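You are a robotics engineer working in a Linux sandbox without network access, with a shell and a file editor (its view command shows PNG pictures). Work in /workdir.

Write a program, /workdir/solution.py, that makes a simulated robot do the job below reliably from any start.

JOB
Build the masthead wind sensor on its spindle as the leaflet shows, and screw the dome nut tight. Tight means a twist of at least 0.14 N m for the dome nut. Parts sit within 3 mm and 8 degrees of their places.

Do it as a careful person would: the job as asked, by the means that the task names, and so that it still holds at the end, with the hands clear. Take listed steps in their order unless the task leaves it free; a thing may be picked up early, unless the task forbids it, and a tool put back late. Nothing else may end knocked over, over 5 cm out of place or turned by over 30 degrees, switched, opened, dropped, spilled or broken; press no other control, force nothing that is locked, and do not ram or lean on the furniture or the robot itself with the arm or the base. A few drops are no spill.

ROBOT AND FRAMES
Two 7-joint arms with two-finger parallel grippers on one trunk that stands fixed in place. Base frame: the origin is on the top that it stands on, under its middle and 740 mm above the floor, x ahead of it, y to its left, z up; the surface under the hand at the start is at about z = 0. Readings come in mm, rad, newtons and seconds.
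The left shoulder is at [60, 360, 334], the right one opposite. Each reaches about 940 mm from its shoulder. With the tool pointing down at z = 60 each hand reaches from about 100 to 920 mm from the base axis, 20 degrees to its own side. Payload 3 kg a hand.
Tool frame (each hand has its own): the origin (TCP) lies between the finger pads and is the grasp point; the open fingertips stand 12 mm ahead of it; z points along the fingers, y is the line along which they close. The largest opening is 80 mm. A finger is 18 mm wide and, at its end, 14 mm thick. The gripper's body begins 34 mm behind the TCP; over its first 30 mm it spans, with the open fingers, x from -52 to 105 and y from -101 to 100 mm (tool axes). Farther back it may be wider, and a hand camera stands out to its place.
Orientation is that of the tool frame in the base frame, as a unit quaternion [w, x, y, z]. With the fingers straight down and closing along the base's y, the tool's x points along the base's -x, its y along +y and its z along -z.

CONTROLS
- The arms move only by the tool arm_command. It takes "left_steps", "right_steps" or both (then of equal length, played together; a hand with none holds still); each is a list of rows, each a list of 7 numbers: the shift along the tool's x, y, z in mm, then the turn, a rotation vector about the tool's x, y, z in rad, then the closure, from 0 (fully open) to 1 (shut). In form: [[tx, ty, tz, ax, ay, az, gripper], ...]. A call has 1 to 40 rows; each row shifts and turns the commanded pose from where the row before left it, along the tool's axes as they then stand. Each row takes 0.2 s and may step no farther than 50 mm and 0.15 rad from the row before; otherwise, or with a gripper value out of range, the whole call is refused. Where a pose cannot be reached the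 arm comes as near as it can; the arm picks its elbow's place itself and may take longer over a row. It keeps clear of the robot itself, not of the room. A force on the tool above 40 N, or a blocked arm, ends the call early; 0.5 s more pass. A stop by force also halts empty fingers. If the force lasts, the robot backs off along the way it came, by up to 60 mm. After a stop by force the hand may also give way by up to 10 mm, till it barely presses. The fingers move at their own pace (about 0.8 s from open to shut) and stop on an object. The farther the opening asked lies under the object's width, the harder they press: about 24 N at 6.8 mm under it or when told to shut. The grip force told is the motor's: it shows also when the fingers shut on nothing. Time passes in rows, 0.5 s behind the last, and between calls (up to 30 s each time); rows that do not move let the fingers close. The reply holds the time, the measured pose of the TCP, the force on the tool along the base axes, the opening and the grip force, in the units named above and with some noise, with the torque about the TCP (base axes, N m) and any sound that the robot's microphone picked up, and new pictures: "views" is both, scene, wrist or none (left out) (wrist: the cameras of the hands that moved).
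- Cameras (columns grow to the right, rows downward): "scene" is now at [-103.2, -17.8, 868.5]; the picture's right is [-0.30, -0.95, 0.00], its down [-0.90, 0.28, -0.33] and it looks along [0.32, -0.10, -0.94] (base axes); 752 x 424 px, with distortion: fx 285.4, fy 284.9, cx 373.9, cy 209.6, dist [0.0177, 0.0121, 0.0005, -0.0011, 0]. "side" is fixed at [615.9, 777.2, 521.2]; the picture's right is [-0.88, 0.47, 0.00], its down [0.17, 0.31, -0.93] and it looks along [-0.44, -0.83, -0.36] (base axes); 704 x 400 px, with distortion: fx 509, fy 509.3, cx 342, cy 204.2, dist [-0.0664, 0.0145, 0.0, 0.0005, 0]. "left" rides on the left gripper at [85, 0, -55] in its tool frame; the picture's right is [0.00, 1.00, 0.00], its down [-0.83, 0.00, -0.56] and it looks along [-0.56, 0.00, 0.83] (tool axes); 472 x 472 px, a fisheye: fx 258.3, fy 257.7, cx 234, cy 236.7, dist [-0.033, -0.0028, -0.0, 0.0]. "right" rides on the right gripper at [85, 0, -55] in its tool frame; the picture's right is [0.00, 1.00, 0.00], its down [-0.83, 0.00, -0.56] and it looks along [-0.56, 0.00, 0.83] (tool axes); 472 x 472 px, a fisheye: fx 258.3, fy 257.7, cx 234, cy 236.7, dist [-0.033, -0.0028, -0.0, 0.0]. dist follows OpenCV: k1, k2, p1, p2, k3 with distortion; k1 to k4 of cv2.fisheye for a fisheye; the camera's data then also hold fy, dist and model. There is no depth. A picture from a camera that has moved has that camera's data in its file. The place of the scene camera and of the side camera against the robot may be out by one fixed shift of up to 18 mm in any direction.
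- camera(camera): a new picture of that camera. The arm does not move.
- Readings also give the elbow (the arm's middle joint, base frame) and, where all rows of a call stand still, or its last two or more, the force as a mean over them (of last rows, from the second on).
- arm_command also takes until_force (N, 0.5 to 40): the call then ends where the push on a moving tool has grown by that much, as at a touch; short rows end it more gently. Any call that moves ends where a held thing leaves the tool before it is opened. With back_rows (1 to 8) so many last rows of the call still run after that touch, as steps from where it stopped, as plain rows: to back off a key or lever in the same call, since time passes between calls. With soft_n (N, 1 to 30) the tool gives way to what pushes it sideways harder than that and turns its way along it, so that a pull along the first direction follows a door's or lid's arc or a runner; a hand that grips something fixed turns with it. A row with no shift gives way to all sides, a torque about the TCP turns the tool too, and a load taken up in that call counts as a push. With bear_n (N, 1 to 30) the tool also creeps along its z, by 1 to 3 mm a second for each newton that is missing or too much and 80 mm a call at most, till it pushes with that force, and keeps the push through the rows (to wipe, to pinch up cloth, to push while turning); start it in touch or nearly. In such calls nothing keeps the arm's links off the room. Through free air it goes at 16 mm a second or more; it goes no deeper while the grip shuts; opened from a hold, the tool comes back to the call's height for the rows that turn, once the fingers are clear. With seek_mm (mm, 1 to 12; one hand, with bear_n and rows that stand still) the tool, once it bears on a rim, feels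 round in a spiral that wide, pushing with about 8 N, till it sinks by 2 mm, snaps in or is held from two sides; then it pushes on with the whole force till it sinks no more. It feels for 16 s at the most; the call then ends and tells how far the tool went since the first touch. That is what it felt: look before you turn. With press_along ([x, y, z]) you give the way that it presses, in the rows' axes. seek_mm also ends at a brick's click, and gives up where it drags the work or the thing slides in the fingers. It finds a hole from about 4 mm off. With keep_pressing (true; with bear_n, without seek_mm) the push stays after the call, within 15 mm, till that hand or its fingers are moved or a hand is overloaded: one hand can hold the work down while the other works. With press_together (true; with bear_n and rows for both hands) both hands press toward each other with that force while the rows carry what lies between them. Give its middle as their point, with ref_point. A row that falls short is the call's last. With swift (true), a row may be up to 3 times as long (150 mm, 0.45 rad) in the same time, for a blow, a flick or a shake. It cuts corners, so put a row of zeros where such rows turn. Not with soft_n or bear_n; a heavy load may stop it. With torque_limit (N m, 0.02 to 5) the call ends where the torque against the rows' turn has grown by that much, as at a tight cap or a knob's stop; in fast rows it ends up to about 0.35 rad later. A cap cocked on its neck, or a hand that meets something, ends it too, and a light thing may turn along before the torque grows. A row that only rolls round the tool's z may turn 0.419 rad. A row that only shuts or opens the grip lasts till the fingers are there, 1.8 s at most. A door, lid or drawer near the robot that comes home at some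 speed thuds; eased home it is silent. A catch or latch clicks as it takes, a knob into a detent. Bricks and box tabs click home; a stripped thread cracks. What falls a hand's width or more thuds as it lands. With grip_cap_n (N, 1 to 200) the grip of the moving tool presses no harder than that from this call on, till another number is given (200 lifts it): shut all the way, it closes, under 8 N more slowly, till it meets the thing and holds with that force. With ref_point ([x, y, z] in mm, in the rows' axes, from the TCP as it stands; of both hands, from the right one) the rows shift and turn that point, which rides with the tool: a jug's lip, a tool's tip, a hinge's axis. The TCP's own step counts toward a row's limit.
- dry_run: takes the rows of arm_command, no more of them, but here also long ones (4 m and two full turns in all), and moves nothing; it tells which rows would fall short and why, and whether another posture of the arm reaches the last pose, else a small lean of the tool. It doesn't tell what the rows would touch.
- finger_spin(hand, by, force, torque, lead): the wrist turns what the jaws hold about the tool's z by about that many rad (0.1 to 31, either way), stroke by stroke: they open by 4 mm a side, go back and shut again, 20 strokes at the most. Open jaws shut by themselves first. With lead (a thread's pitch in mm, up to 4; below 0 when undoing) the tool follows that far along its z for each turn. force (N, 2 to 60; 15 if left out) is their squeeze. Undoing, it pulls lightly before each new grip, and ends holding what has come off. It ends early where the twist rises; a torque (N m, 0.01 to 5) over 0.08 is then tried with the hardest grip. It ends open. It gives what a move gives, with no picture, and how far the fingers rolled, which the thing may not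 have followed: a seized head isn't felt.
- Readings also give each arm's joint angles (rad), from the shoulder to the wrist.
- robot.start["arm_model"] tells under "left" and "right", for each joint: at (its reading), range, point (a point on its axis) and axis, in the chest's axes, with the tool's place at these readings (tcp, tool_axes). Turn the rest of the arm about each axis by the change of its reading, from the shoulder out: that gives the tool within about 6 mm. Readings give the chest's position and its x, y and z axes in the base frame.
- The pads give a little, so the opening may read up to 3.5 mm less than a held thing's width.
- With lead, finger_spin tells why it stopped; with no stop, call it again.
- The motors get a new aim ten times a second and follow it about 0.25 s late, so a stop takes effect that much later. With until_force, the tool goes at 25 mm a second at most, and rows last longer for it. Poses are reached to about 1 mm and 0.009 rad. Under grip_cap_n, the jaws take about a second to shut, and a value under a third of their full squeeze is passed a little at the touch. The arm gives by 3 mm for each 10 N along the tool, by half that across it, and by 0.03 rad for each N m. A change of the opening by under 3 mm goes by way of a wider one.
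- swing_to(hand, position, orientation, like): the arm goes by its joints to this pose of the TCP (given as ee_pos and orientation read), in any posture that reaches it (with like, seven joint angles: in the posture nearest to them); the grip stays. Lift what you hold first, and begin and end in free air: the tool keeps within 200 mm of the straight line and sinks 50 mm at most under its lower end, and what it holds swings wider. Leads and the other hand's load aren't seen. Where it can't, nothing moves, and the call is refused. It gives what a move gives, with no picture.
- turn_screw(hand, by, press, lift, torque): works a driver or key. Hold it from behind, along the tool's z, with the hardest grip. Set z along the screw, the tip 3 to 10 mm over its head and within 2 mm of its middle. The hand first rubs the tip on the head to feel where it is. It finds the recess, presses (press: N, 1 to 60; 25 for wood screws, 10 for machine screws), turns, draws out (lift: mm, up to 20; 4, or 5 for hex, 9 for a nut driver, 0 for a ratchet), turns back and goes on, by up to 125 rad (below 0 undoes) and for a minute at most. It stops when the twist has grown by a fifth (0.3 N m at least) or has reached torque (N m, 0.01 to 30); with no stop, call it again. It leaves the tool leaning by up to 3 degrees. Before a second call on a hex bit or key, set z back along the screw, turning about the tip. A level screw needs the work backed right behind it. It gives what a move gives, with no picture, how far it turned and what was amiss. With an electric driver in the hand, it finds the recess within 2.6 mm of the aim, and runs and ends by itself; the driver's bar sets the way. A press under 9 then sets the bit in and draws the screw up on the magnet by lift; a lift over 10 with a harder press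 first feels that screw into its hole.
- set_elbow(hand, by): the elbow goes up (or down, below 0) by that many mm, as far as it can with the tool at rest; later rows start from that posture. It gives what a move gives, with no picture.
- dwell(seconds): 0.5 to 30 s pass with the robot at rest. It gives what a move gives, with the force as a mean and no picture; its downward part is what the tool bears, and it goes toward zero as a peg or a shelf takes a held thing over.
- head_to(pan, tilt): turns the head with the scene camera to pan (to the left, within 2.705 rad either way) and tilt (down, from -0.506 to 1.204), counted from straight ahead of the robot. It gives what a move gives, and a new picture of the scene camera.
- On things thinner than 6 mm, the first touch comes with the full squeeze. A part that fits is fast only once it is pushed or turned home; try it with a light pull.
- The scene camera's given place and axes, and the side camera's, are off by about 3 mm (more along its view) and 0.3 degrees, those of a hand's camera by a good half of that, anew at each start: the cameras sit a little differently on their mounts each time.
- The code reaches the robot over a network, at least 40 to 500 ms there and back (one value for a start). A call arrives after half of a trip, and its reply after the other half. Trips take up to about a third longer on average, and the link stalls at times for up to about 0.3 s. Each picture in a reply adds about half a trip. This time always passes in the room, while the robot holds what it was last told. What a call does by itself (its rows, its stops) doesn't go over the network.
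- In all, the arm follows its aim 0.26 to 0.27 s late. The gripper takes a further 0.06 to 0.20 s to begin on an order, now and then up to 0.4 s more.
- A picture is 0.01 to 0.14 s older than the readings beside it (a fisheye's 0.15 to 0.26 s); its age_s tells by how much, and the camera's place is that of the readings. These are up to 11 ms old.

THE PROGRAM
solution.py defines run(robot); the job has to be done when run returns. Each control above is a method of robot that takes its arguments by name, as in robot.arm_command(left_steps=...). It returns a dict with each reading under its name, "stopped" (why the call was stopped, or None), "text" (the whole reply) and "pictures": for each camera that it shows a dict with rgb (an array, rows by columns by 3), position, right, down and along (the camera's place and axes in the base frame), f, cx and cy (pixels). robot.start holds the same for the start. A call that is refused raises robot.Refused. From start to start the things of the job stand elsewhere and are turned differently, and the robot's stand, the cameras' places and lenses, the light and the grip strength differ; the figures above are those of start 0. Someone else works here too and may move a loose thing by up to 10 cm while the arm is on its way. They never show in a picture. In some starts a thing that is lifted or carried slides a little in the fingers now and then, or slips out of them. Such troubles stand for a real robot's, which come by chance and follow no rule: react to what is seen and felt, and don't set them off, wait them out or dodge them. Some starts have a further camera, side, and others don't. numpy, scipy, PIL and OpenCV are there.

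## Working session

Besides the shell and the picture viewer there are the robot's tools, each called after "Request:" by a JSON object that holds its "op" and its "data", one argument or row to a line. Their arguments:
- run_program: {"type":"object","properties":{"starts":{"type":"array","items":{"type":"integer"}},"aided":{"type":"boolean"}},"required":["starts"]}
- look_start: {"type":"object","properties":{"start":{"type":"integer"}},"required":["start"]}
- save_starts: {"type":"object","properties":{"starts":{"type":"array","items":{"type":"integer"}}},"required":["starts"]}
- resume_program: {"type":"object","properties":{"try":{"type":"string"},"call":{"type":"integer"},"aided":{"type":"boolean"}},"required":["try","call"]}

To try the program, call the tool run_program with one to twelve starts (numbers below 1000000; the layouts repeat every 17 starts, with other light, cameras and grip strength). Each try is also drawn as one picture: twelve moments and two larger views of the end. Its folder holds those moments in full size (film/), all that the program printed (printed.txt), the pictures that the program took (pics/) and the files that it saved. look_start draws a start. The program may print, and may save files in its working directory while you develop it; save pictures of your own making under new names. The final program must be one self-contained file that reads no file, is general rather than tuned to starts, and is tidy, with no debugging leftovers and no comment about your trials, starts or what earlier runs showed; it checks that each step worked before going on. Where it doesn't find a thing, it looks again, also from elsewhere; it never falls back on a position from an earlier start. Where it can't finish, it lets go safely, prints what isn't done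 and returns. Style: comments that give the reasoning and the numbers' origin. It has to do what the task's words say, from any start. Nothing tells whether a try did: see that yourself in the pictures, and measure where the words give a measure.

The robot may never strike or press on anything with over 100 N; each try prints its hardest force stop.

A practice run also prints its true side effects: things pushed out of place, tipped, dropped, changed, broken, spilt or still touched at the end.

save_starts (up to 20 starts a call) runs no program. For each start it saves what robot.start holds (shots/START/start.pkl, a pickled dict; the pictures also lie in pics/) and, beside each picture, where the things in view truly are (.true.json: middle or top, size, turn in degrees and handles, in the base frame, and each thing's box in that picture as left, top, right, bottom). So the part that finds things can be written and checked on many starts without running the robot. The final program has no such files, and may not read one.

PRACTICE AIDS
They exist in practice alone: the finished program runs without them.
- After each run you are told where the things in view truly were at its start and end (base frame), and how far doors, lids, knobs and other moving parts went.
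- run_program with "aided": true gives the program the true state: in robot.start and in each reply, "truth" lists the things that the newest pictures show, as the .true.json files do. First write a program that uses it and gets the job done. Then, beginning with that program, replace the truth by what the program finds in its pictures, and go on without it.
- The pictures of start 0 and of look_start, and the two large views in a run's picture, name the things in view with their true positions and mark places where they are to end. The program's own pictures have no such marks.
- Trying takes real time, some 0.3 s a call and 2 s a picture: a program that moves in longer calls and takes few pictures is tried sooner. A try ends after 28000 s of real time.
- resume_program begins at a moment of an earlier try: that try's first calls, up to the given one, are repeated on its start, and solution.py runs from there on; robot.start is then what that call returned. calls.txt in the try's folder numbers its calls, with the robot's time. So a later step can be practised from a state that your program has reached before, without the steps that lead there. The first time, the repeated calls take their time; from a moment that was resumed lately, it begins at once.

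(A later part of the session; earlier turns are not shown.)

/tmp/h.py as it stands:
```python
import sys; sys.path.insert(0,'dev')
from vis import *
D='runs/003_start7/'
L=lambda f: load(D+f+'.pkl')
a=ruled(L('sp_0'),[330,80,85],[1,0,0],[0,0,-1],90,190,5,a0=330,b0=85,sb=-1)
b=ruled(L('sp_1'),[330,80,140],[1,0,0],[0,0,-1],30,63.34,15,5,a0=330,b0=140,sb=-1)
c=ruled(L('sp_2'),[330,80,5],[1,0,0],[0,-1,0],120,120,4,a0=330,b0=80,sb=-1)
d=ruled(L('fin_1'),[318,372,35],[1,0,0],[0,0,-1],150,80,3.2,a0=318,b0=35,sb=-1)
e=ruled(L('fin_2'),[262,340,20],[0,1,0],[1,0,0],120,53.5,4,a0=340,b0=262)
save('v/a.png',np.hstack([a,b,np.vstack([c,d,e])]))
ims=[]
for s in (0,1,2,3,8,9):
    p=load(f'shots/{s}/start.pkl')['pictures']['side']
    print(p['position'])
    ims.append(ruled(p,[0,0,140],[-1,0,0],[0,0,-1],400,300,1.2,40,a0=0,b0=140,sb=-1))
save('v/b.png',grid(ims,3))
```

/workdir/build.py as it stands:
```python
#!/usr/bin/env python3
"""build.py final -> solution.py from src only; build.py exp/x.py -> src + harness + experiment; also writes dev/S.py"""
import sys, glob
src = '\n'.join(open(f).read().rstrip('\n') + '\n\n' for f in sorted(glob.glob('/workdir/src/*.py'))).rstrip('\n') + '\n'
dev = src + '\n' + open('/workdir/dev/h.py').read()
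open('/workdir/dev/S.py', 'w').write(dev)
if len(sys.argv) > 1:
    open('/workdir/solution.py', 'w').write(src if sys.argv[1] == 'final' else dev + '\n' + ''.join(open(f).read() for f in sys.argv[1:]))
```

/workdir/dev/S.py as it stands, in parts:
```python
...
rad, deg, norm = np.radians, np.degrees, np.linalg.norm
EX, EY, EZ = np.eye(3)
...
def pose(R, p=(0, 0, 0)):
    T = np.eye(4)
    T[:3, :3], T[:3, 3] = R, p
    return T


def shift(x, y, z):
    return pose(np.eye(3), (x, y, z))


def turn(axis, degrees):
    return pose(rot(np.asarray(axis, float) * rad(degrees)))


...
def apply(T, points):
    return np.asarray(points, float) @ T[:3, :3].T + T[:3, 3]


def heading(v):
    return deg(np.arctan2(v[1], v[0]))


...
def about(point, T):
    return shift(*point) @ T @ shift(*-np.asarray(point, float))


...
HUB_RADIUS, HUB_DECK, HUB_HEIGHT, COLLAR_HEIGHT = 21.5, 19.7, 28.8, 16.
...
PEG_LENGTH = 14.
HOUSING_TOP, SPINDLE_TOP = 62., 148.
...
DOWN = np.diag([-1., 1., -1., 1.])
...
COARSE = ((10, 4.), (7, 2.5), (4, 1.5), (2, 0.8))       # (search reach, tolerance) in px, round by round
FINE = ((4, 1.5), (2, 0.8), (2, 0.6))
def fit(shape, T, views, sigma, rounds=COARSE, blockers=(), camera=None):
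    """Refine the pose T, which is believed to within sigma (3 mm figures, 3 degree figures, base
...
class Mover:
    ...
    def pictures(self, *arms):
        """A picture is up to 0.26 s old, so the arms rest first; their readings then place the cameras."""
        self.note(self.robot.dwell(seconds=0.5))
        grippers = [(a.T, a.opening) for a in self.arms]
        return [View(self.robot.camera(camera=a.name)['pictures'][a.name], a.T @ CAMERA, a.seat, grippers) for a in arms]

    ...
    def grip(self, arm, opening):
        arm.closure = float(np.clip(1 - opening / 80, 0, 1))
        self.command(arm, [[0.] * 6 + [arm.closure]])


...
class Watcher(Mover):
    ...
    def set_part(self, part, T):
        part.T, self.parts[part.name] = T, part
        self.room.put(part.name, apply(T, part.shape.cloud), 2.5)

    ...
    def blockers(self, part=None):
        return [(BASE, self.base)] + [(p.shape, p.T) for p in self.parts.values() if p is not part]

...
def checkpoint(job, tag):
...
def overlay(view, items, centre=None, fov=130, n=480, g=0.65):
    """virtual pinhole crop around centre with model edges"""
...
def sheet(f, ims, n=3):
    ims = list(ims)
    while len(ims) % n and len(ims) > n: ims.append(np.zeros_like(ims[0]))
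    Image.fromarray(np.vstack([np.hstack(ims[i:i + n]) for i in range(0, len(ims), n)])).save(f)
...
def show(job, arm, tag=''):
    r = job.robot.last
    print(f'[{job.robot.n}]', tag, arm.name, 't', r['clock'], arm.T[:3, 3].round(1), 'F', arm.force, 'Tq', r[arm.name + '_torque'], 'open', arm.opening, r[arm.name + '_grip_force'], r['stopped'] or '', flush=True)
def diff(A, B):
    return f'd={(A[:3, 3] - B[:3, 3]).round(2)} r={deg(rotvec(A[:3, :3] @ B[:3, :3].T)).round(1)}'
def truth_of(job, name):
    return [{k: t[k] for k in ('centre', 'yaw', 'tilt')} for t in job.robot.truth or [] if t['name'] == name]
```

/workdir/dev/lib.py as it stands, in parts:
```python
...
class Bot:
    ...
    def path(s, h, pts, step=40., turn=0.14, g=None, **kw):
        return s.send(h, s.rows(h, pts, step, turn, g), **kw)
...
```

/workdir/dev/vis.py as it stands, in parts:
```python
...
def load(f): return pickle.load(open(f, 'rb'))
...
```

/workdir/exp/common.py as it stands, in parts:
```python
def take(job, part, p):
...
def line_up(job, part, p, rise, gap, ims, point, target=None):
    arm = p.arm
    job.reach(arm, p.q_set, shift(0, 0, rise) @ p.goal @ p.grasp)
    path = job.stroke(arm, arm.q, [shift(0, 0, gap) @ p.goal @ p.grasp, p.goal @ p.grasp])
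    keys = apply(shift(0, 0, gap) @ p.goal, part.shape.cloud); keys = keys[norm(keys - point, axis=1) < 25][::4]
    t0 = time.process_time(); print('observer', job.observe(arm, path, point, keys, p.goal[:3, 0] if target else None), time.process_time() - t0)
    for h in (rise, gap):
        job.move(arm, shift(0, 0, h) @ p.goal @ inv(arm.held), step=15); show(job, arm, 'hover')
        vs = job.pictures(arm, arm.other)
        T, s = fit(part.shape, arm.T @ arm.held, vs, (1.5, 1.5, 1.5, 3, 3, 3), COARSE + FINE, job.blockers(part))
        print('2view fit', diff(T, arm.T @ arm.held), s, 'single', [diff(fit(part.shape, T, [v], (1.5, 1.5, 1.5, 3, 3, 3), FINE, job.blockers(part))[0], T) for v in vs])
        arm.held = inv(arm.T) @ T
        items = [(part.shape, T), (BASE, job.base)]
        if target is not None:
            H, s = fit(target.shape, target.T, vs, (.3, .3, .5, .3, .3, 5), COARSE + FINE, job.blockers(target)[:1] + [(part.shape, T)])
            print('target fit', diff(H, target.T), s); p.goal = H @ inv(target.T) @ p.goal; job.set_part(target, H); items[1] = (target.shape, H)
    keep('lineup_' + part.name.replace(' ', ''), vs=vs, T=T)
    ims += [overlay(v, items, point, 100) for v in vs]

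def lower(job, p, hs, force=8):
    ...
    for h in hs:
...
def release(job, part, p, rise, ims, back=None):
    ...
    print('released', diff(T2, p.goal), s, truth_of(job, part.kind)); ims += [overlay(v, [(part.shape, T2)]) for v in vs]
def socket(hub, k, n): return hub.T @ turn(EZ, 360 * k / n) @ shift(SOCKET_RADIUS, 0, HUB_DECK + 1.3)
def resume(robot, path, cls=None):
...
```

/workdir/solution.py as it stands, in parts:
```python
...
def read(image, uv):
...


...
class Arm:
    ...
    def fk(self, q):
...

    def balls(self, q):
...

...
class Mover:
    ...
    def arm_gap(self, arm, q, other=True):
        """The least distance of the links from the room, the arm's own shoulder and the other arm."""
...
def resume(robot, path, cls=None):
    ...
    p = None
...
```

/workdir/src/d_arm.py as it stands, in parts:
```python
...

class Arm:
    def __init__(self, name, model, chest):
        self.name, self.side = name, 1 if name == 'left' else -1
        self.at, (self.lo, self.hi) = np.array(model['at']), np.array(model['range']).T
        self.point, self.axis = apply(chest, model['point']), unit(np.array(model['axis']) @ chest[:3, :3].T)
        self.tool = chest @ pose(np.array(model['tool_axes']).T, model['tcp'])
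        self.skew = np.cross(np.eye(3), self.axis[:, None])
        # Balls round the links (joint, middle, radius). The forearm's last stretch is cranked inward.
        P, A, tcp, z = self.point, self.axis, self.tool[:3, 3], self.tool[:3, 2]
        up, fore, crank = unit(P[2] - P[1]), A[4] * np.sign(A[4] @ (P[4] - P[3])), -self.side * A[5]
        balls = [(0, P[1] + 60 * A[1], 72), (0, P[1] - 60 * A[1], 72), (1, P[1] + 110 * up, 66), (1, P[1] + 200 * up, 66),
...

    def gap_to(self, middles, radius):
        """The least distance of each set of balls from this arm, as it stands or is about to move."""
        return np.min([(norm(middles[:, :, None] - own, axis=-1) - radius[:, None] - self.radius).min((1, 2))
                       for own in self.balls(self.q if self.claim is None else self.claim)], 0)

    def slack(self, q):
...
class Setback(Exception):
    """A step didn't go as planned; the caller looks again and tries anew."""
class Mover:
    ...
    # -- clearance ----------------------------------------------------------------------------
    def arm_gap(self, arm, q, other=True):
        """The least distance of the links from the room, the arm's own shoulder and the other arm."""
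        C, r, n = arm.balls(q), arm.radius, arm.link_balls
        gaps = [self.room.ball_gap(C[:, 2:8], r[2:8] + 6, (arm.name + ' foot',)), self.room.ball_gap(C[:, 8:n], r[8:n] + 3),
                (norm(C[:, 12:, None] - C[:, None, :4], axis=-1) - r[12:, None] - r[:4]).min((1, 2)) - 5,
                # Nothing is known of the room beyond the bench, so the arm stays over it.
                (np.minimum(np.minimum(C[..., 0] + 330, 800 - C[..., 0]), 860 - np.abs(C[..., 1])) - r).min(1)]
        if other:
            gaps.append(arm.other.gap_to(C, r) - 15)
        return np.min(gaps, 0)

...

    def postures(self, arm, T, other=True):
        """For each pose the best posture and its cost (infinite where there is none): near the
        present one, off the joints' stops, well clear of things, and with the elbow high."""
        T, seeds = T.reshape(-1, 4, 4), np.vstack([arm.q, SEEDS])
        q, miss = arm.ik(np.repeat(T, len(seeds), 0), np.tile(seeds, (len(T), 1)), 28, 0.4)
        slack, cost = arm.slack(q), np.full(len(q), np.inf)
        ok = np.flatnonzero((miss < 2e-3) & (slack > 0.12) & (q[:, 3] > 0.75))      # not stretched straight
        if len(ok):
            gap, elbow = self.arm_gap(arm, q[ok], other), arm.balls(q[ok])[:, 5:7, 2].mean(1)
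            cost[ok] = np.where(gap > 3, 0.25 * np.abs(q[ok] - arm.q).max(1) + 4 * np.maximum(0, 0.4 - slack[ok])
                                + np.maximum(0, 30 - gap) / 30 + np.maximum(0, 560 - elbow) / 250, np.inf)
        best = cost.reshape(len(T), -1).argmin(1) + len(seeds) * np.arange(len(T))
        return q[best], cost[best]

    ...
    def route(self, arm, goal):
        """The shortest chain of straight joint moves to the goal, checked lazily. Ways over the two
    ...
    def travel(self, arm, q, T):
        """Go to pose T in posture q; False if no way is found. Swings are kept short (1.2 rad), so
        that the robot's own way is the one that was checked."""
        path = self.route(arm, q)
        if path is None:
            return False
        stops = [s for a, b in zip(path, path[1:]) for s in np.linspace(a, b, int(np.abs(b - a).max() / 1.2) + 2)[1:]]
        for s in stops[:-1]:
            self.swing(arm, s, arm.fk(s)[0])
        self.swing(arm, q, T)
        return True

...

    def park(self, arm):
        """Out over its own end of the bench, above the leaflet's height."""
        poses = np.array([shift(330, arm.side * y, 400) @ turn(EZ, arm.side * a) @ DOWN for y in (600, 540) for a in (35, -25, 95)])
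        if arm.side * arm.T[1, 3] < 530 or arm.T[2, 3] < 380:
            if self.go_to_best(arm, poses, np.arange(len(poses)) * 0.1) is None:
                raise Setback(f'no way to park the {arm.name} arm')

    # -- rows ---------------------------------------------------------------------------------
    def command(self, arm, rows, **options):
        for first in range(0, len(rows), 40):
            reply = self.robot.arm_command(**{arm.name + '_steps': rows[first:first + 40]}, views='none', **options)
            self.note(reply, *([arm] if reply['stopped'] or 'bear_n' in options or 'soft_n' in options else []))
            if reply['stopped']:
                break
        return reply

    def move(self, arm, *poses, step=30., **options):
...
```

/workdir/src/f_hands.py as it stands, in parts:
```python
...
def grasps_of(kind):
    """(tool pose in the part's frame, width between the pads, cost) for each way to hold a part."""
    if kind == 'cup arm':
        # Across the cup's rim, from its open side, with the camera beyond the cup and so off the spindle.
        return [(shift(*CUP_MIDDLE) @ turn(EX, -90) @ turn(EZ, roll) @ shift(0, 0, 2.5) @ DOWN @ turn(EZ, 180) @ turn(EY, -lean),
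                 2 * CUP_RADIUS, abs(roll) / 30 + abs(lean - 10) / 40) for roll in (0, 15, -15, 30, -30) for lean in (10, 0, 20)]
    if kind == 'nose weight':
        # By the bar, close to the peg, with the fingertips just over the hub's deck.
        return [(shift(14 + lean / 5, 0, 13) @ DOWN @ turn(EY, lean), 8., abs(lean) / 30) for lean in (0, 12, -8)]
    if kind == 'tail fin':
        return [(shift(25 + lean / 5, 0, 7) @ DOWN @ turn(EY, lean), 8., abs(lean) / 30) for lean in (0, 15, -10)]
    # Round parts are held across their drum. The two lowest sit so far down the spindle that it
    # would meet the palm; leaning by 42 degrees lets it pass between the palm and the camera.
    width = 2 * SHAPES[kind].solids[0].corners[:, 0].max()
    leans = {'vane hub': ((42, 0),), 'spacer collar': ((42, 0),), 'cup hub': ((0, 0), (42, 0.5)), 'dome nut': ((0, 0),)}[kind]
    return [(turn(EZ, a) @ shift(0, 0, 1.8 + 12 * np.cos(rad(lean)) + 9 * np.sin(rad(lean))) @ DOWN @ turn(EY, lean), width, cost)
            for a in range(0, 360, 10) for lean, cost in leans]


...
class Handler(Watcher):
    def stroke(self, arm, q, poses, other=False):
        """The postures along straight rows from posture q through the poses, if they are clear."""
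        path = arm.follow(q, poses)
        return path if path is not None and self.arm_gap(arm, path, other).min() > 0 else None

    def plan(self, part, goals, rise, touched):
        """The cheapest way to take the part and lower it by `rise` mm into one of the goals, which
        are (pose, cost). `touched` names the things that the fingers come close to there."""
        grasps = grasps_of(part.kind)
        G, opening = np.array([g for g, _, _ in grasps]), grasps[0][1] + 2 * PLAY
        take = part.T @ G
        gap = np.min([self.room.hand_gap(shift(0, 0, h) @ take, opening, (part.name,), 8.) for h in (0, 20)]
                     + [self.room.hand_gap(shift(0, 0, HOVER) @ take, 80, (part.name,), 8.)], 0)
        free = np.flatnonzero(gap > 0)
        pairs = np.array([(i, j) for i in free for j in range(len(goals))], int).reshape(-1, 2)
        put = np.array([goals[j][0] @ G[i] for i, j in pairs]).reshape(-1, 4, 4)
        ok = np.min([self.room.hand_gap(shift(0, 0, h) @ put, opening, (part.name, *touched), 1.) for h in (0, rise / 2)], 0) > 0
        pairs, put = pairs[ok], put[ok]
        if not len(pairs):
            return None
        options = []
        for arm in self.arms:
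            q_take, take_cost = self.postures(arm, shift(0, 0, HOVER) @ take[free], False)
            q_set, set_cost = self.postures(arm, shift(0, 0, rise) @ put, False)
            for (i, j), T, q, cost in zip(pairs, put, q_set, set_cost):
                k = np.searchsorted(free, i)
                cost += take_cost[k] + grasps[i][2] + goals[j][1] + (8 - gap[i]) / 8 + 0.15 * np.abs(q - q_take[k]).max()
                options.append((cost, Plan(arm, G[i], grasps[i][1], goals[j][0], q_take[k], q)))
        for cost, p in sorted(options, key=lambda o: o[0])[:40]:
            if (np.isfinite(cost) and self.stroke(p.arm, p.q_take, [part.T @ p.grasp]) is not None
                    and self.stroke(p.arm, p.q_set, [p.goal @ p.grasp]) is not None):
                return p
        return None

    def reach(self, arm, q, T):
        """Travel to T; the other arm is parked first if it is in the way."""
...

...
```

```bash
cd /workdir && cat > /tmp/t.py <<'E'
import sys; sys.path.insert(0,'/workdir/dev')
exec(open('/workdir/solution.py').read())
job,p=resume(None,'010_start3/ck_nose.pkl')
for q in ([-1.0,-.25,0,2.35,0,1.05,.2],[-1.0,-.25,0,2.45,0,.95,0],[-1.2,-.25,0,2.5,0,.9,0],[-0.9,-.2,0,2.3,0,1.05,0],[-1.1,-.3,0,2.5,0,.95,-0.3]):
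  for a in job.arms:
    q=np.array(q,float); C=a.balls(q)[0]; print(a.name,q,a.fk(q)[0,:3,3],a.fk(q)[0,:3,2],a.fk(q)[0,:3,0],(np.abs(C[:,1])+a.radius).max().round(),(np.abs(C[:,1])-a.radius).min().round(),job.arm_gap(a,q,False))
E
python /tmp/t.py; python - <<'E'
import pickle,numpy as np
for s in range(17):
    st=pickle.load(open(f'/workdir/shots/{s}/start.pkl','rb')); m=st['arm_model']
    print(s,st['chest position'],np.round(np.array(m['left']['point'][0])),np.round(np.array(m['right']['point'][0])),st['left_ee_pos'],st['right_ee_pos'],np.round(st['right_joint angles'],1))
E
```

```text
left [-1.   -0.25  0.    2.35  0.    1.05  0.2 ] [308.74 747.99 330.26] [-0.   -0.01 -1.  ] [-0.36 -0.93  0.01] 822.0 239.0 [38.35]
right [-1.   -0.25  0.    2.35  0.    1.05  0.2 ] [ 309.52 -748.04  330.28] [-0.    0.01 -1.  ] [-0.36  0.93  0.01] 822.0 239.0 [38.22]
left [-1.   -0.25  0.    2.45  0.    0.95  0.  ] [301.12 736.11 293.62] [-0.   -0.01 -1.  ] [-0.54 -0.84  0.01] 823.0 239.0 [36.88]
right [-1.   -0.25  0.    2.45  0.    0.95  0.  ] [ 301.89 -736.17  293.64] [-0.    0.01 -1.  ] [-0.54  0.84  0.01] 823.0 239.0 [36.75]
left [-1.2  -0.25  0.    2.5   0.    0.9   0.  ] [218.51 768.7  275.88] [-0.   -0.01 -1.  ] [-0.36 -0.93  0.01] 842.0 233.0 [17.58]
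right [-1.2  -0.25  0.    2.5   0.    0.9   0.  ] [ 219.32 -768.87  275.9 ] [-0.    0.01 -1.  ] [-0.36  0.93  0.01] 843.0 233.0 [17.34]
left [-0.9  -0.2   0.    2.3   0.    1.05  0.  ] [356.38 734.   329.76] [-0.01 -0.01 -1.  ] [-0.62 -0.78  0.01] 827.0 251.0 [32.93]
right [-0.9  -0.2   0.    2.3   0.    1.05  0.  ] [ 357.15 -733.99  329.78] [-0.01  0.01 -1.  ] [-0.62  0.78  0.01] 827.0 251.0 [32.87]
left [-1.1  -0.3   0.    2.5   0.    0.95 -0.3 ] [254.95 743.76 293.3 ] [-0.   -0.01 -1.  ] [-0.7  -0.72  0.01] 843.0 224.0 [17.46]
right [-1.1  -0.3   0.    2.5   0.    0.95 -0.3 ] [ 255.73 -743.88  293.32] [-0.    0.01 -1.  ] [-0.7   0.72  0.01] 843.0 224.0 [17.29]
0 [-0.0, 0.0, 333.7] [ 60. 360.   0.] [  60. -360.    0.] [668.8, 189.6, 423.5] [489.2, -245.8, 424.2] [ 0.1 -0.4  0.2  2.2  0.1  1.3  0.2]
1 [0.1, -0.1, 334.1] [ 60. 360.   0.] [  60. -360.    0.] [500.6, 260.4, 412.4] [520.0, -120.9, 410.1] [ 0.4 -0.1  0.1  2.   0.   1.3  0.5]
2 [-0.1, 0.0, 334.1] [ 60. 360.   0.] [  60. -360.    0.] [608.1, 183.0, 372.9] [635.3, -258.4, 355.2] [ 0.1  0.1  0.1  1.9 -0.   1.2  0.2]
3 [-0.0, -0.2, 334.1] [ 60. 360.   0.] [  60. -360.    0.] [515.9, 310.4, 383.8] [543.6, -157.1, 348.7] [ 0.3 -0.1  0.1  2.1  0.   1.1  0.4]
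4 [0.1, -0.0, 333.9] [ 60. 360.   0.] [  60. -360.    0.] [483.5, 42.1, 423.8] [537.6, -375.7, 397.5] [-0.  -0.3  0.   2.2  0.   1.2 -0. ]
5 [-0.2, -0.2, 333.9] [ 60. 360.   0.] [  60. -360.    0.] [516.4, 231.3, 334.6] [518.8, -165.5, 353.8] [ 0.3 -0.2  0.1  2.2  0.   1.1  0.4]
6 [-0.0, 0.1, 333.9] [ 60. 360.   0.] [  60. -360.    0.] [631.1, 236.8, 389.2] [513.7, -196.0, 329.0] [ 0.2 -0.2  0.1  2.3  0.   1.   0.3]
7 [0.1, -0.0, 334.1] [ 60. 360.   0.] [  60. -360.    0.] [577.0, 232.9, 409.2] [514.8, -283.1, 403.0] [ 0.1 -0.3  0.1  2.2  0.   1.2  0.1]
8 [0.0, -0.0, 334.0] [ 60. 360.   0.] [  60. -360.    0.] [605.6, 148.4, 396.7] [429.7, -364.7, 420.5] [ 0.  -0.6 -0.   2.4 -0.   1.3 -0. ]
9 [-0.0, -0.0, 334.0] [ 60. 360.   0.] [  60. -360.    0.] [589.5, 249.1, 412.0] [618.7, -278.3, 333.6] [ 0.1  0.   0.1  2.  -0.   1.1  0.1]
10 [0.1, -0.1, 333.9] [ 60. 360.   0.] [  60. -360.    0.] [521.7, 157.5, 333.1] [552.6, -321.9, 390.6] [-0.  -0.2  0.1  2.1  0.   1.2  0.1]
11 [0.0, 0.0, 334.0] [ 60. 360.   0.] [  60. -360.    0.] [479.4, 193.4, 390.3] [558.7, -232.0, 335.4] [ 0.1 -0.1  0.1  2.2  0.   1.1  0.2]
12 [-0.2, -0.1, 334.0] [ 60. 360.   0.] [  60. -360.    0.] [487.1, 176.3, 432.6] [519.1, -178.8, 366.9] [ 0.3 -0.2  0.1  2.2  0.   1.1  0.4]
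13 [0.1, -0.2, 334.0] [ 60. 360.   0.] [  60. -360.    0.] [324.7, 461.5, 361.0] [484.8, 17.7, 418.3] [ 0.6  0.   0.1  1.8 -0.   1.3  0.7]
14 [0.1, -0.0, 334.0] [ 60. 360.   0.] [  60. -360.    0.] [540.3, 437.5, 418.2] [483.1, -44.3, 366.0] [ 0.7 -0.1 -0.1  2.1 -0.   1.1  0.6]
15 [-0.1, 0.0, 334.3] [ 60. 360.   0.] [  60. -360.    0.] [550.2, 287.8, 405.1] [613.5, -279.7, 368.7] [0.1 0.  0.1 2.  0.  1.2 0.1]
16 [0.1, 0.0, 334.1] [ 60. 360.   0.] [  60. -360.    0.] [579.1, 208.3, 352.1] [599.6, -222.5, 370.3] [0.2 0.  0.1 2.  0.  1.2 0.2]
```

```bash
cd /workdir && python - <<'E'
s=open('src/d_arm.py').read()
s=s.replace("""

class Arm:""","""
REST = np.array([-0.65, -0.25, 0., 2.3, 0., 1.1, 0.])       # turned out over its own end of the bench


class Arm:""")
s=s.replace('''    def gap_to(self, middles, radius):
        """The least distance of each set of balls from this arm, as it stands or is about to move."""
        return np.min([(norm(middles[:, :, None] - own, axis=-1) - radius[:, None] - self.radius).min((1, 2))
                       for own in self.balls(self.q if self.claim is None else self.claim)], 0)
''','''    def gap_to(self, middles, radius, parked=False):
        """The least distance of each set of balls from this arm, as it stands or is about to move."""
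        return np.min([(norm(middles[:, :, None] - own, axis=-1) - radius[:, None] - self.radius).min((1, 2))
                       for own in self.balls(REST if parked else self.q if self.claim is None else self.claim)], 0)
''')
s=s.replace("def arm_gap(self, arm, q, other=True):","def arm_gap(self, arm, q, parked=False):")
s=s.replace('''arm's own shoulder and the other arm."""''','''arm's own shoulder and the other arm
        (as it stands, or as it would stand if parked)."""''')
s=s.replace(""" - r).min(1)]
        if other:
            gaps.append(arm.other.gap_to(C, r) - 15)
""",""" - r).min(1),
                arm.other.gap_to(C, r, parked) - 15]
""")
s=s.replace("def postures(self, arm, T, other=True):","def postures(self, arm, T, parked=False):").replace("self.arm_gap(arm, q[ok], other)","self.arm_gap(arm, q[ok], parked)")
a=s.index("    def park(self, arm):"); b=s.index("    # -- rows")
s=s[:a]+'''    def park(self, arm):
        if np.abs(arm.q - REST).max() > 0.3 and not self.travel(arm, REST, arm.fk(REST)[0]):
            raise Setback(f'no way to park the {arm.name} arm')

'''+s[b:]
s=s.replace("        path = self.route(arm, q)\n","        path = self.route(arm, q) if self.arm_gap(arm, q)[0] > 0 else None\n")
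open('src/d_arm.py','w').write(s)
s=open('src/f_hands.py').read()
s=s.replace("def stroke(self, arm, q, poses, other=False):","def stroke(self, arm, q, poses):").replace("self.arm_gap(arm, path, other)","self.arm_gap(arm, path, True)")
s=s.replace("take[free], False)","take[free], True)").replace("@ put, False)","@ put, True)")
s=s.replace("""                options.append((cost,""","""                cost += max(0, -arm.side * (part.middle - self.base[:3, 3])[1]) / 300       # reaching across
                options.append((cost,""")
open('src/f_hands.py','w').write(s)
E
./build.py exp/common.py exp/x5.py
```

```text
(no output)
```

Request:
{"op": "resume_program", "data": {
  "try": "010_start3",
  "call": 173,
  "aided": true
}}

```text
start 3: the program ran to its end; ended at 481 s after 156 calls; force stops 0; side effects: none; picture: runs/013_start3/film.png
truly, at the start (base frame, mm): vane hub middle [312.0, 202.0, 15.0], turned 174.0 degrees; spacer collar middle [321.0, 304.0, 8.0], turned 101.0 degrees; cup hub middle [272.0, -36.0, 15.0], turned -82.0 degrees; tail fin middle [318.0, 372.0, 34.0], turned 0.0 degrees; nose weight middle [393.0, 231.0, 7.0], turned 167.0 degrees; cup arm middle [208.0, 122.0, 7.0], turned 59.0 degrees; cup arm middle [72.0, -133.0, 7.0], turned -114.0 degrees; cup arm middle [445.0, 12.0, 7.0], turned 161.0 degrees; dome nut middle [351.0, -52.0, 11.0], turned -75.0 degrees; leaflet middle [673.0, 57.0, 133.0], turned -93.0 degrees
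truly, at the end (base frame, mm): vane hub middle [320.0, 80.0, 77.0], turned 92.0 degrees; spacer collar middle [320.0, 80.0, 99.0], turned 60.0 degrees; cup hub middle [320.0, 80.0, 122.0], turned -60.0 degrees; tail fin middle [317.0, 152.0, 88.0], turned 92.0 degrees; nose weight middle [321.0, 43.0, 80.0], turned -88.0 degrees; cup arm middle [208.0, 122.0, 7.0], turned 59.0 degrees; cup arm middle [277.0, 85.0, 131.0], turned -180.0 degrees; cup arm middle [445.0, 12.0, 7.0], turned 161.0 degrees; dome nut middle [351.0, -52.0, 11.0], turned -75.0 degrees; leaflet middle [673.0, 57.0, 133.0], turned -93.0 degrees
73.2 130.8] F [-0.2 -0.2  3.5] Tq [0.0, -0.12, -0.01] open 37.3 20.9 
     d=[ 0.06 -0.16 -0.75] r=[ 0.1 -0.1 -0.1] []
[312] push -1 left t 466.7 [263.9  73.3 130.3] F [-1.3  1.2  5.5] Tq [0.08, -0.26, 0.02] open 37.3 20.7 
     d=[-0.01 -0.12 -1.07] r=[ 0.1 -0.3 -0.2] []
[313] push -1 left t 467.6 [263.7  73.3 130. ] F [-1.5 -0.4  6.7] Tq [0.01, -0.26, 0.0] open 37.3 21.1 
     d=[-0.21 -0.12 -1.37] r=[ 0.1 -0.3 -0.2] []
[314] push -1 left t 468.4 [263.2  73.  128.3] F [-2.7  0.7  7.3] Tq [-0.01, -0.21, -0.01] open 37.3 20.2 
     d=[-0.71 -0.42 -3.07] r=[ 0.1 -0.3 -0.2] []
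[315] push -1 left t 469.3 [263.4  73.3 127.2] F [-3.8 -1.5  5.1] Tq [0.0, -0.23, 0.01] open 37.3 20.8 
     d=[-0.53 -0.06 -4.23] r=[ 0.1 -0.3 -0.1] []
[316] push 1 left t 470.1 [263.5  73.4 127.2] F [0.3 0.5 1.2] Tq [0.04, -0.07, 0.03] open 37.2 20.5 
     d=[-0.44  0.03 -4.37] r=[-0.1 -0.1 -0.1] []
[317] push 1 left t 471.0 [263.5  73.3 127.2] F [-0.7  0.1  0.5] Tq [-0.01, -0.06, -0.02] open 37.2 20.6 
     d=[-0.44 -0.07 -4.37] r=[-0.1 -0.1 -0.1] []
[318] push 1 left t 471.8 [263.5  73.3 128.4] F [0.1 0.2 0.1] Tq [0.02, 0.02, -0.01] open 37.2 20.6 
     d=[-0.46 -0.07 -3.41] r=[-0.1  0.2 -0.1] []
[319] push 1 left t 472.7 [263.7  73.3 129.9] F [-0.2  0.3  0.3] Tq [0.0, 0.02, -0.02] open 37.2 21.0 
     d=[-0.25 -0.07 -1.79] r=[-0.1  0.1 -0.1] []
[320] push 1 left t 473.5 [263.8  73.5 130.8] F [ 0.1  0.7 -0.1] Tq [-0.03, 0.01, -0.02] open 37.2 21.0 
     d=[-0.15  0.13 -0.89] r=[-0.1  0.1 -0.1] []
[321] push 1 left t 474.4 [263.5  73.5 131.8] F [-0.3  1.  -0.1] Tq [0.0, -0.01, -0.02] open 37.2 20.5 
     d=[-0.45  0.13  0.11] r=[-0.1  0.1 -0.1] []
[322] push 1 left t 475.2 [263.6  73.5 132.8] F [-0.3 -0.1 -0.5] Tq [0.0, -0.02, -0.02] open 37.2 20.7 
     d=[-0.35  0.13  1.11] r=[-0.1  0.1 -0.1] []
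[323] push -1 left t 476.1 [263.7  73.5 132.7] F [0.6 0.9 0.9] Tq [0.03, -0.02, -0.03] open 37.2 20.9 
     d=[-0.25  0.13  1.01] r=[-0.1  0.1 -0.1] []
[324] push -1 left t 477.0 [263.7  73.1 131. ] F [ 0.1 -0.4  0.2] Tq [-0.03, -0.06, 0.04] open 37.2 20.3 
     d=[-0.25 -0.27 -0.69] r=[-0.1  0.1 -0.1] []
[325] opened left t 478.0 [263.7  73.1 130.9] F [-0.2 -0.6  0.1] Tq [0.0, -0.04, -0.01] open 52.2 0.0 
released d=[-0.34  0.14  2.15] r=[-0.6 -4.6 -0.2] 0.7691909558490625 [{'centre': [208.0, 122.0, 7.0], 'yaw': 59.0, 'tilt': 88}, {'centre': [277.0, 85.0, 131.0], 'yaw': -180.0, 'tilt': 5}, {'centre': [445.0, 12.0, 7.0], 'yaw': 161.0, 'tilt': 88}]
== checkpoint cup at call 329 clock 480.4
```

```bash
cd /workdir; cat runs/013*/printed.txt | cut -c1-125 | grep -v 'arm_command stopped' | grep -v '\] \(down\|up\|hover\|opened\)' | head -64
```

```text
plan 0.377944328
hover fit d=[-0.1   0.01 -0.17] r=[-0.4 -0.3  0.1] 0.8678267275370947
[183] shut right t 291.8 [287.5 372.3  32.4] F [ 0.1 -0.8  1.7] Tq [0.0, 0.01, -0.03] open 7.6 20.9 
held fit d=[ 1.61  0.21 -0.85] r=[-1.1  1.1 -0.1] 0.8701660923171759
observer True 0.8048352240000001
2view fit d=[-0.02 -0.53  1.05] r=[ 0.8  1.3 -0.1] 0.8756427701721206 single ['d=[ 0.14  0.49 -0.97] r=[-0.6 -0.9  0.1]', 'd=
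target fit d=[-0.02  0.21  0.18] r=[0.  0.  2.3] 0.49361873235499654
2view fit d=[-0.65 -0.06 -0.97] r=[ 0.5 -0.1 -0.4] 0.8583850631685912 single ['d=[-0.23  0.04 -0.39] r=[ 0.3 -0.  -0.3]', 'd=
target fit d=[-0.06  0.07 -0.18] r=[-0.   0.   5.3] 0.4289919585915846
[198] to 10 right t 309.6 [315.6 120.7  99.6] F [0.9 0.4 0.2] Tq [0.01, 0.03, 0.05] open 7.6 20.8 
     d=[-0.44 -0.11  9.96] r=[-0.   0.  -0.3]
[199] to 4 right t 310.7 [315.7 120.5  93.6] F [-1.1  0.6 -0.5] Tq [0.04, 0.01, -0.01] open 7.6 21.3 
     d=[-0.34 -0.31  3.96] r=[-0.   0.  -0.3]
[200] to 2 right t 311.5 [315.7 120.4  91.3] F [-0.2  0.8 -1.3] Tq [-0.03, -0.01, -0.01] open 7.6 20.5 
     d=[-0.34 -0.41  1.66] r=[-0.   0.  -0.3]
[201] to 1 right t 312.4 [316.5 121.1  90.3] F [-0.5  0.4 -0.9] Tq [0.0, 0.04, -0.01] open 7.6 21.0 
     d=[0.46 0.29 0.66] r=[-0.   0.  -0.3]
[202] to 0 right t 313.2 [316.9 120.8  89.3] F [0.  0.5 1.2] Tq [-0.01, 0.0, -0.03] open 7.6 20.7 
     d=[ 0.86 -0.01 -0.34] r=[-0.   0.  -0.3]
[203] to -1 right t 314.1 [316.9 120.8  88.8] F [-0.2  0.   1.9] Tq [-0.05, 0.0, -0.02] open 7.6 20.8 
     d=[ 0.91 -0.02 -0.8 ] r=[-0.1 -0.  -0.2]
[204] to -2 right t 315.0 [316.9 120.9  88.8] F [-1.1 -0.7  2.9] Tq [-0.11, -0.01, 0.01] open 7.6 21.6 
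     d=[ 0.91  0.08 -0.8 ] r=[-0.1 -0.  -0.2]
released d=[ 0.86 -0.28 -0.13] r=[-3.  -0.7 -4. ] 0.8283096360334615 [{'centre': [317.0, 152.0, 88.0], 'yaw': 92.0, 'tilt': 4
== checkpoint fin at call 209 clock 319.0
plan spacer collar 1.180789076
hover fit d=[ 0.72  0.14 -0.23] r=[-0.9 -0.8  0.7] 0.7957079587121091
[219] shut left t 337.2 [321.4 304.2  16.5] F [ 0.3  0.4 -0.2] Tq [-0.02, -0.02, 0.0] open 37.6 21.5 
held fit d=[ 0.63 -0.    0.  ] r=[ 1.5 -1.9 -0.4] 0.7627451427569987
observer True 0.8782326690000009
2view fit d=[-0.45  0.25  0.66] r=[ 0.6  1.5 -0.2] 0.7373522109470786 single ['d=[ 0.12  0.05 -0.34] r=[ 0.6 -0.1 -0.4]', 'd=
2view fit d=[-0.1   0.01 -0.14] r=[ 0.2  0.7 -0.6] 0.7613713219865682 single ['d=[ 0.02 -0.02 -0.08] r=[-0.  -0.  -0.6]', 'd=
[234] to 51.2 left t 354.2 [320.   80.2 157.8] F [ 0.6 -0.5  0.2] Tq [0.02, -0.03, -0.01] open 37.6 21.3 
     d=[ 0.03 -0.24 50.76] r=[ 0.   0.2 -0.1]
[235] to 3 left t 357.6 [320.4  80.3 112.6] F [ 0.1 -0.1 -0.3] Tq [-0.02, -0.03, -0.01] open 37.6 21.0 stopped in row 13 (lef
     d=[ 0.43 -0.14  5.56] r=[ 0.   0.2 -0.1]
released d=[ 0.1  -0.23  1.28] r=[0.4 0.5 0.3] 0.7842080865554657 [{'centre': [320.0, 80.0, 99.0], 'yaw': 60.0, 'tilt': 0}]
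== checkpoint lar at call 240 clock 361.4
plan cup hub 2.729740999999999
hover fit d=[-0.06 -0.45 -0.64] r=[ 0.6  0.7 -0.6] 0.6831027963140001
[250] shut right t 381.2 [271.7 -37.1  13.3] F [-0.3 -0.4  0.4] Tq [0.01, -0.03, 0.01] open 42.4 21.1 
held fit d=[-0.2  -0.54  0.39] r=[-0.3  0.  -0.1] 0.7106818448681129
observer True 0.8331980229999996
2view fit d=[-0.01  0.05  0.07] r=[ 0.3 -0.3  0.3] 0.7787193384860535 single ['d=[ 0.02 -0.05 -0.04] r=[-0.  0. -0.]', 'd=[0.
2view fit d=[-0.09  0.19  0.09] r=[0.1 0.1 0.1] 0.7763256257426722 single ['d=[ 0.09 -0.15 -0.12] r=[-0.  -0.  -0.1]', 'd=[-0
[266] to 35.2 right t 399.3 [320.3  79.1 155. ] F [-1.1  1.  -0.8] Tq [-0.03, 0.0, 0.0] open 42.4 21.9 
     d=[ 0.37 -0.85 34.81] r=[-0.1  0.1  0.2]
[267] to 3 right t 401.8 [320.3  79.3 122.7] F [0.4 0.9 0.1] Tq [0.0, -0.01, 0.02] open 42.4 21.0 
     d=[ 0.34 -0.66  2.51] r=[-0.2  0.2  0.2]
[268] to -3 right t 403.0 [320.7  79.3 120.5] F [-0.1  0.2  1.2] Tq [0.05, 0.02, -0.04] open 42.4 20.4 stopped in row 2 (righ
     d=[ 0.74 -0.66  0.31] r=[-0.2  0.2  0.2]
released d=[ 0.33 -0.83 -0.04] r=[ 0.5 -0.4  0.8] 0.7357686589470299 [{'centre': [320.0, 80.0, 122.0], 'yaw': -60.0, 'tilt': 
== checkpoint hub at call 273 clock 406.6
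hover fit d=[-0.19 -0.01 -0.26] r=[0.2 0.5 0.2] 0.7565712548180491
[285] shut left t 431.2 [  68.5 -142.5   21.3] F [-0.2 -0.7 -0.9] Tq [0.03, 0.03, -0.02] open 37.3 20.7 
held fit d=[0.46 0.09 0.2 ] r=[ 0.2 -0.  -0.2] 0.7465618997163596
observer True 1.084560407999998
2view fit d=[0.33 0.42 0.24] r=[-0.6 -0.5  0.2] 0.639867103837413 single ['d=[-0.44 -0.44 -0.21] r=[ 0.6  0.5 -0.1]', 'd=[0.3
target fit d=[0.14 0.48 0.47] r=[-0.1 -0.  -0.4] 0.6413302693522082
2view fit d=[ 0.01 -0.27 -0.11] r=[ 0.6  0.3 -0.3] 0.7029008383052555 single ['d=[-0.28 -0.15  0.03] r=[ 0.1 -0.   0.1]', 'd=
target fit d=[-0.16  0.09 -0.35] r=[-0.2  0.  -0.2] 0.6475589096969984
== checkpoint cup_hover at call 303 clock 457.2
[304] to 10 left t 459.5 [264.   73.5 141.9] F [2.1 0.6 0.2] Tq [0.0, -0.06, 0.02] open 37.3 20.5 
     d=[ 0.05  0.13 10.21] r=[-0.1  0.1 -0.1]
```

View /workdir/runs/013_start3/cup.png

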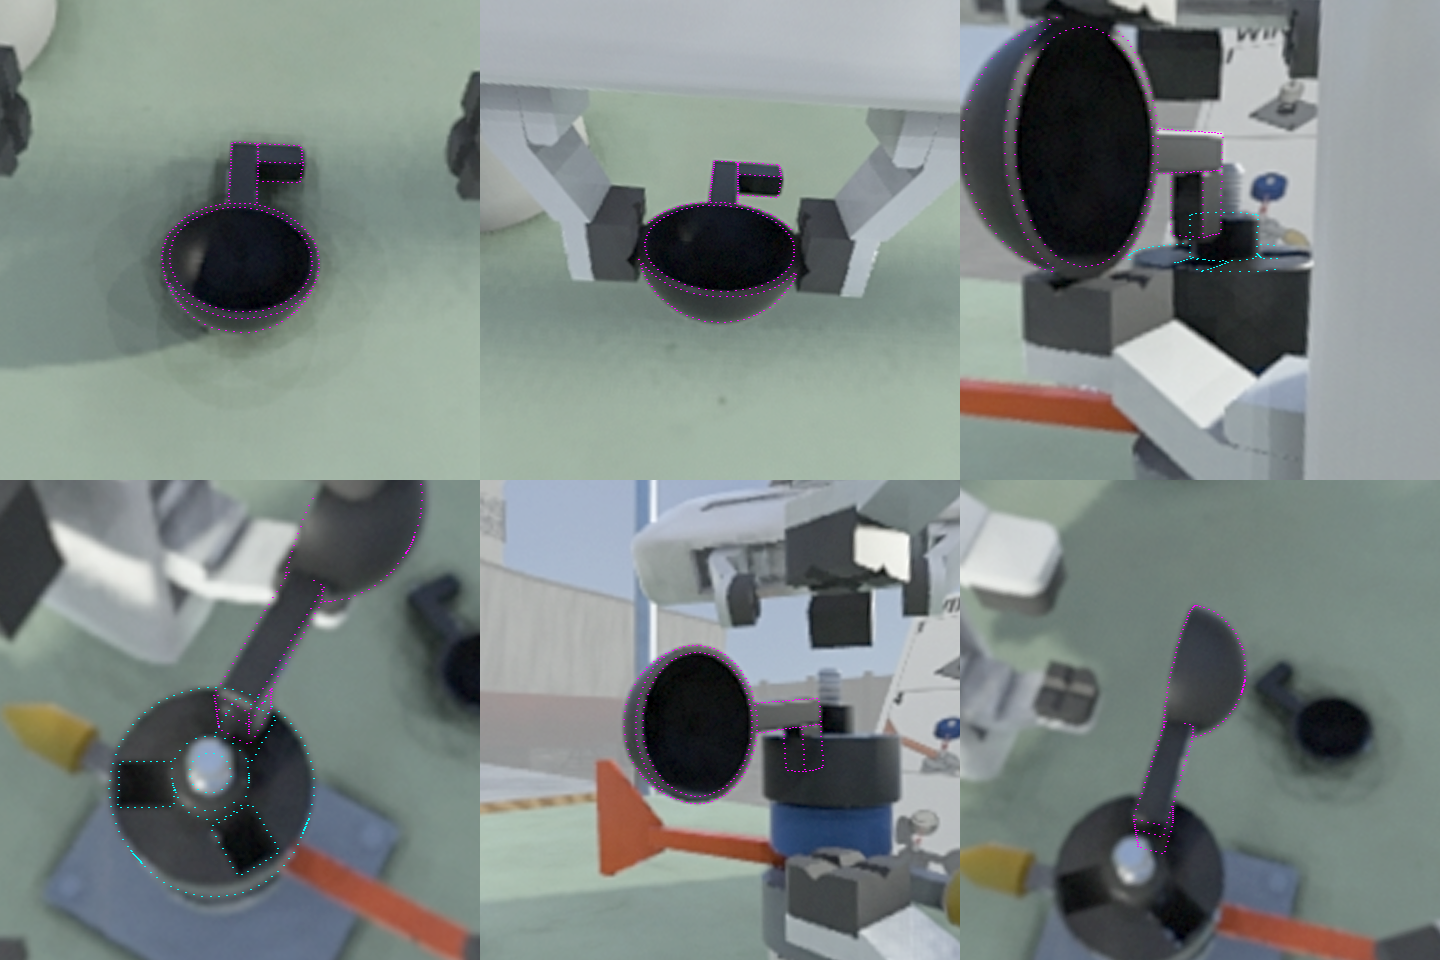

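```bash
cd /workdir && cat runs/013*/printed.txt | cut -c1-125 | grep -v 'arm_command stopped' | sed -n '/cup_hover/,/312/p'
```

```text
== checkpoint cup_hover at call 303 clock 457.2
[304] to 10 left t 459.5 [264.   73.5 141.9] F [2.1 0.6 0.2] Tq [0.0, -0.06, 0.02] open 37.3 20.5 
     d=[ 0.05  0.13 10.21] r=[-0.1  0.1 -0.1]
[305] to 4 left t 460.6 [264.   73.  136.2] F [2.7 0.5 0.1] Tq [-0.01, -0.08, 0.02] open 37.3 20.8 
     d=[ 0.06 -0.37  4.63] r=[-0.1 -0.1 -0.1]
[306] to 2 left t 461.4 [263.8  73.5 133.9] F [3.5 0.1 1.3] Tq [0.0, -0.09, -0.04] open 37.3 21.4 
     d=[-0.13  0.07  2.27] r=[-0.1 -0.  -0.2]
[307] to 1 left t 462.3 [264.   73.2 133.2] F [ 3.2 -0.5  1.9] Tq [0.02, -0.09, 0.01] open 37.3 21.1 
     d=[ 0.06 -0.17  1.63] r=[-0.1 -0.1 -0.1]
[308] to 0 left t 463.1 [264.1  73.4 132.1] F [ 0.6 -0.2 -0.9] Tq [-0.03, 0.0, 0.01] open 37.3 20.2 
     d=[0.15 0.03 0.41] r=[-0.1  0.1 -0.1]
[309] to -1 left t 464.0 [264.1  73.3 131.1] F [-0.4  0.6  0.3] Tq [0.01, 0.0, 0.01] open 37.3 21.5 
     d=[ 0.15 -0.07 -0.59] r=[-0.1  0.1 -0.1]
[310] to -2 left t 465.0 [264.1  73.2 131. ] F [0.3 0.2 1.1] Tq [0.0, -0.04, 0.02] open 37.3 20.4 stopped in row 1 (left hand
     d=[ 0.15 -0.17 -0.69] r=[-0.1  0.1 -0.1]
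[311] push -1 left t 465.9 [264.   73.2 130.8] F [-0.2 -0.2  3.5] Tq [0.0, -0.12, -0.01] open 37.3 20.9 
     d=[ 0.06 -0.16 -0.75] r=[ 0.1 -0.1 -0.1] []
[312] push -1 left t 466.7 [263.9  73.3 130.3] F [-1.3  1.2  5.5] Tq [0.08, -0.26, 0.02] open 37.3 20.7 
```

```bash
cd /workdir
cat > exp/x6.py <<'E'
def fork(job, hub, part, by):
    axis = job.base[:3, 3]; best = []
    for arm in job.arms:
        for flip in (0, 180):
            T0 = part.T @ shift(13.5, 0, 13) @ turn(EZ, flip) @ DOWN
            T0 = pose((turn(EZ, heading(part.T[:3, 0]) + flip) @ DOWN)[:3, :3], T0[:3, 3])
            arc = [about(axis, turn(EZ, a)) @ T0 for a in np.linspace(0, by, 13)]
            q, c = job.postures(arm, shift(0, 0, 45) @ T0, True)
            if np.isfinite(c[0]) and job.stroke(arm, q[0], arc + [shift(0, 0, 45) @ arc[-1]]) is not None: best.append((c[0], arm, q[0], arc))
    print([(round(b[0], 2), b[1].name) for b in best])
    _, arm, q, arc = min(best, key=lambda b: b[0])
    job.park(arm.other)
    job.reach(arm, q, shift(0, 0, 45) @ arc[0]); job.grip(arm, 20); job.move(arm, arc[0], step=10, until_force=5); show(job, arm, 'fork')
    job.grip(arm, 10); show(job, arm, 'fork shut'); job.move(arm, *arc[1:]); show(job, arm, 'turned'); job.grip(arm, 20); job.move(arm, shift(0, 0, 45) @ arc[-1]); job.grip(arm, 80)
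    for p in job.parts.values():
        if p is hub or (p.mounted and p.kind == 'cup arm'): job.set_part(p, about(axis, turn(EZ, by)) @ p.T)
    v, = job.pictures(arm)
    T, s = fit(part.shape, part.T, [v], (1, 1, 1, 2, 2, 8), COARSE + FINE, job.blockers(part)); print('after fork', diff(T, part.T), s, [truth_of(job, n) for n in ('cup hub', 'vane hub', 'cup arm')])
    H, s = fit(hub.shape, hub.T, [v], (.3, .3, .3, .3, .3, 8), COARSE + FINE, job.blockers(hub)); print('hub', diff(H, hub.T), s); job.set_part(part, T); job.set_part(hub, H)
    return [overlay(v, [(part.shape, T), (hub.shape, H)])]
def run(robot):
    job, p = resume(robot, '013_start3/ck_cup.pkl'); hub = job.parts['cup hub']; L, R = job.arms
    last = job.parts['cup arm 2']; last.mounted = True
    for name in ('cup arm 1', 'cup arm 3'):
        ims = fork(job, hub, last, -120)
        part = job.parts[name]; gap = PEG_LENGTH + 4; rise = 60
        p = job.plan(part, [(min((socket(hub, k, 3) for k in (0, 1, 2)), key=lambda T: T[0, 0]), 0)], rise, ('cup hub',))
        ims += take(job, part, p); arm = p.arm
        line_up(job, part, p, rise, gap, ims, apply(p.goal, (0, 0, 4)), hub)
        lower(job, p, (8, 2, -4), 4)
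        release(job, part, p, 75, ims, 40); part.mounted = True; sheet(f'cup{name[-1]}.png', ims); checkpoint(job, 'cup' + name[-1]); last = part
    part = job.parts['dome nut']; z = HOUSING_TOP + 2 * HUB_HEIGHT + COLLAR_HEIGHT
    seat = job.base @ shift(0, 0, SPINDLE_TOP - 1); gap = 5; rise = 40
    p = job.plan(part, [(seat, 0)], rise, ('cup hub',))
    ims = take(job, part, p); arm = p.arm
    line_up(job, part, p, rise, gap, ims, apply(job.base, (0, 0, SPINDLE_TOP + 5)))
    lower(job, p, (0, -15), 5); sheet('nut.png', ims)
    job.p = dict(p.__dict__, arm=arm.name); checkpoint(job, 'nut_on')
E
python - <<'E'
s=open('/workdir/src/f_hands.py').read()
s=s.replace("shift(0, 0, 1.8 + 12 * np.cos","shift(0, 0, (5 if kind == 'dome nut' else 1.8) + 12 * np.cos")
open('/workdir/src/f_hands.py','w').write(s)
s=open('/workdir/exp/common.py').read()
s=s.replace("job.blockers(target)[:1] + [(part.shape, T)]","[b for b in job.blockers(target) if b[1] is not part.T] + [(part.shape, T)]").replace("HUB_DECK + 1.3","HUB_DECK + 1.0")
open('/workdir/exp/common.py','w').write(s)
E
./build.py exp/common.py exp/x6.py
```

```text
(no output)
```

Request:
{"op": "resume_program", "data": {
  "try": "013_start3",
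  "call": 329,
  "aided": true
}}

```text
start 3: the program crashed; ended at 481 s after 0 calls; force stops 0; side effects: none; picture: runs/014_start3/film.png
truly, at the start (base frame, mm): vane hub middle [312.0, 202.0, 15.0], turned 174.0 degrees; spacer collar middle [321.0, 304.0, 8.0], turned 101.0 degrees; cup hub middle [272.0, -36.0, 15.0], turned -82.0 degrees; tail fin middle [318.0, 372.0, 34.0], turned 0.0 degrees; nose weight middle [393.0, 231.0, 7.0], turned 167.0 degrees; cup arm middle [208.0, 122.0, 7.0], turned 59.0 degrees; cup arm middle [72.0, -133.0, 7.0], turned -114.0 degrees; cup arm middle [445.0, 12.0, 7.0], turned 161.0 degrees; dome nut middle [351.0, -52.0, 11.0], turned -75.0 degrees; leaflet middle [673.0, 57.0, 133.0], turned -93.0 degrees
truly, at the end (base frame, mm): vane hub middle [320.0, 80.0, 77.0], turned 93.0 degrees; spacer collar middle [320.0, 80.0, 99.0], turned 61.0 degrees; cup hub middle [320.0, 80.0, 122.0], turned -59.0 degrees; tail fin middle [317.0, 152.0, 88.0], turned 93.0 degrees; nose weight middle [322.0, 43.0, 80.0], turned -87.0 degrees; cup arm middle [208.0, 122.0, 7.0], turned 59.0 degrees; cup arm middle [277.0, 85.0, 131.0], turned -179.0 degrees; cup arm middle [445.0, 12.0, 7.0], turned 161.0 degrees; dome nut middle [351.0, -52.0, 11.0], turned -75.0 degrees; leaflet middle [673.0, 57.0, 133.0], turned -93.0 degrees
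[(np.float64(0.85), 'left'), (np.float64(0.5), 'right')]
Traceback (most recent call last):
  File "solution.py", line 1069, in run
    ims = fork(job, hub, last, -120)
  File "solution.py", line 1056, in fork
    job.park(arm.other)
    ~~~~~~~~^^^^^^^^^^^
  File "solution.py", line 699, in park
    raise Setback(f'no way to park the {arm.name} arm')
<run_path>.Setback: no way to park the left arm
```

```bash
cd /workdir; cat runs/014*/printed.txt | cut -c1-135 | grep -v 'arm_command stopped' | grep -v '\] \(down\|up\|hover\|opened\)' | head -50
```

```text
[(np.float64(0.85), 'left'), (np.float64(0.5), 'right')]
Traceback (most recent call last):
  File "solution.py", line 1069, in run
    ims = fork(job, hub, last, -120)
  File "solution.py", line 1056, in fork
    job.park(arm.other)
    ~~~~~~~~^^^^^^^^^^^
  File "solution.py", line 699, in park
    raise Setback(f'no way to park the {arm.name} arm')
<run_path>.Setback: no way to park the left arm
```

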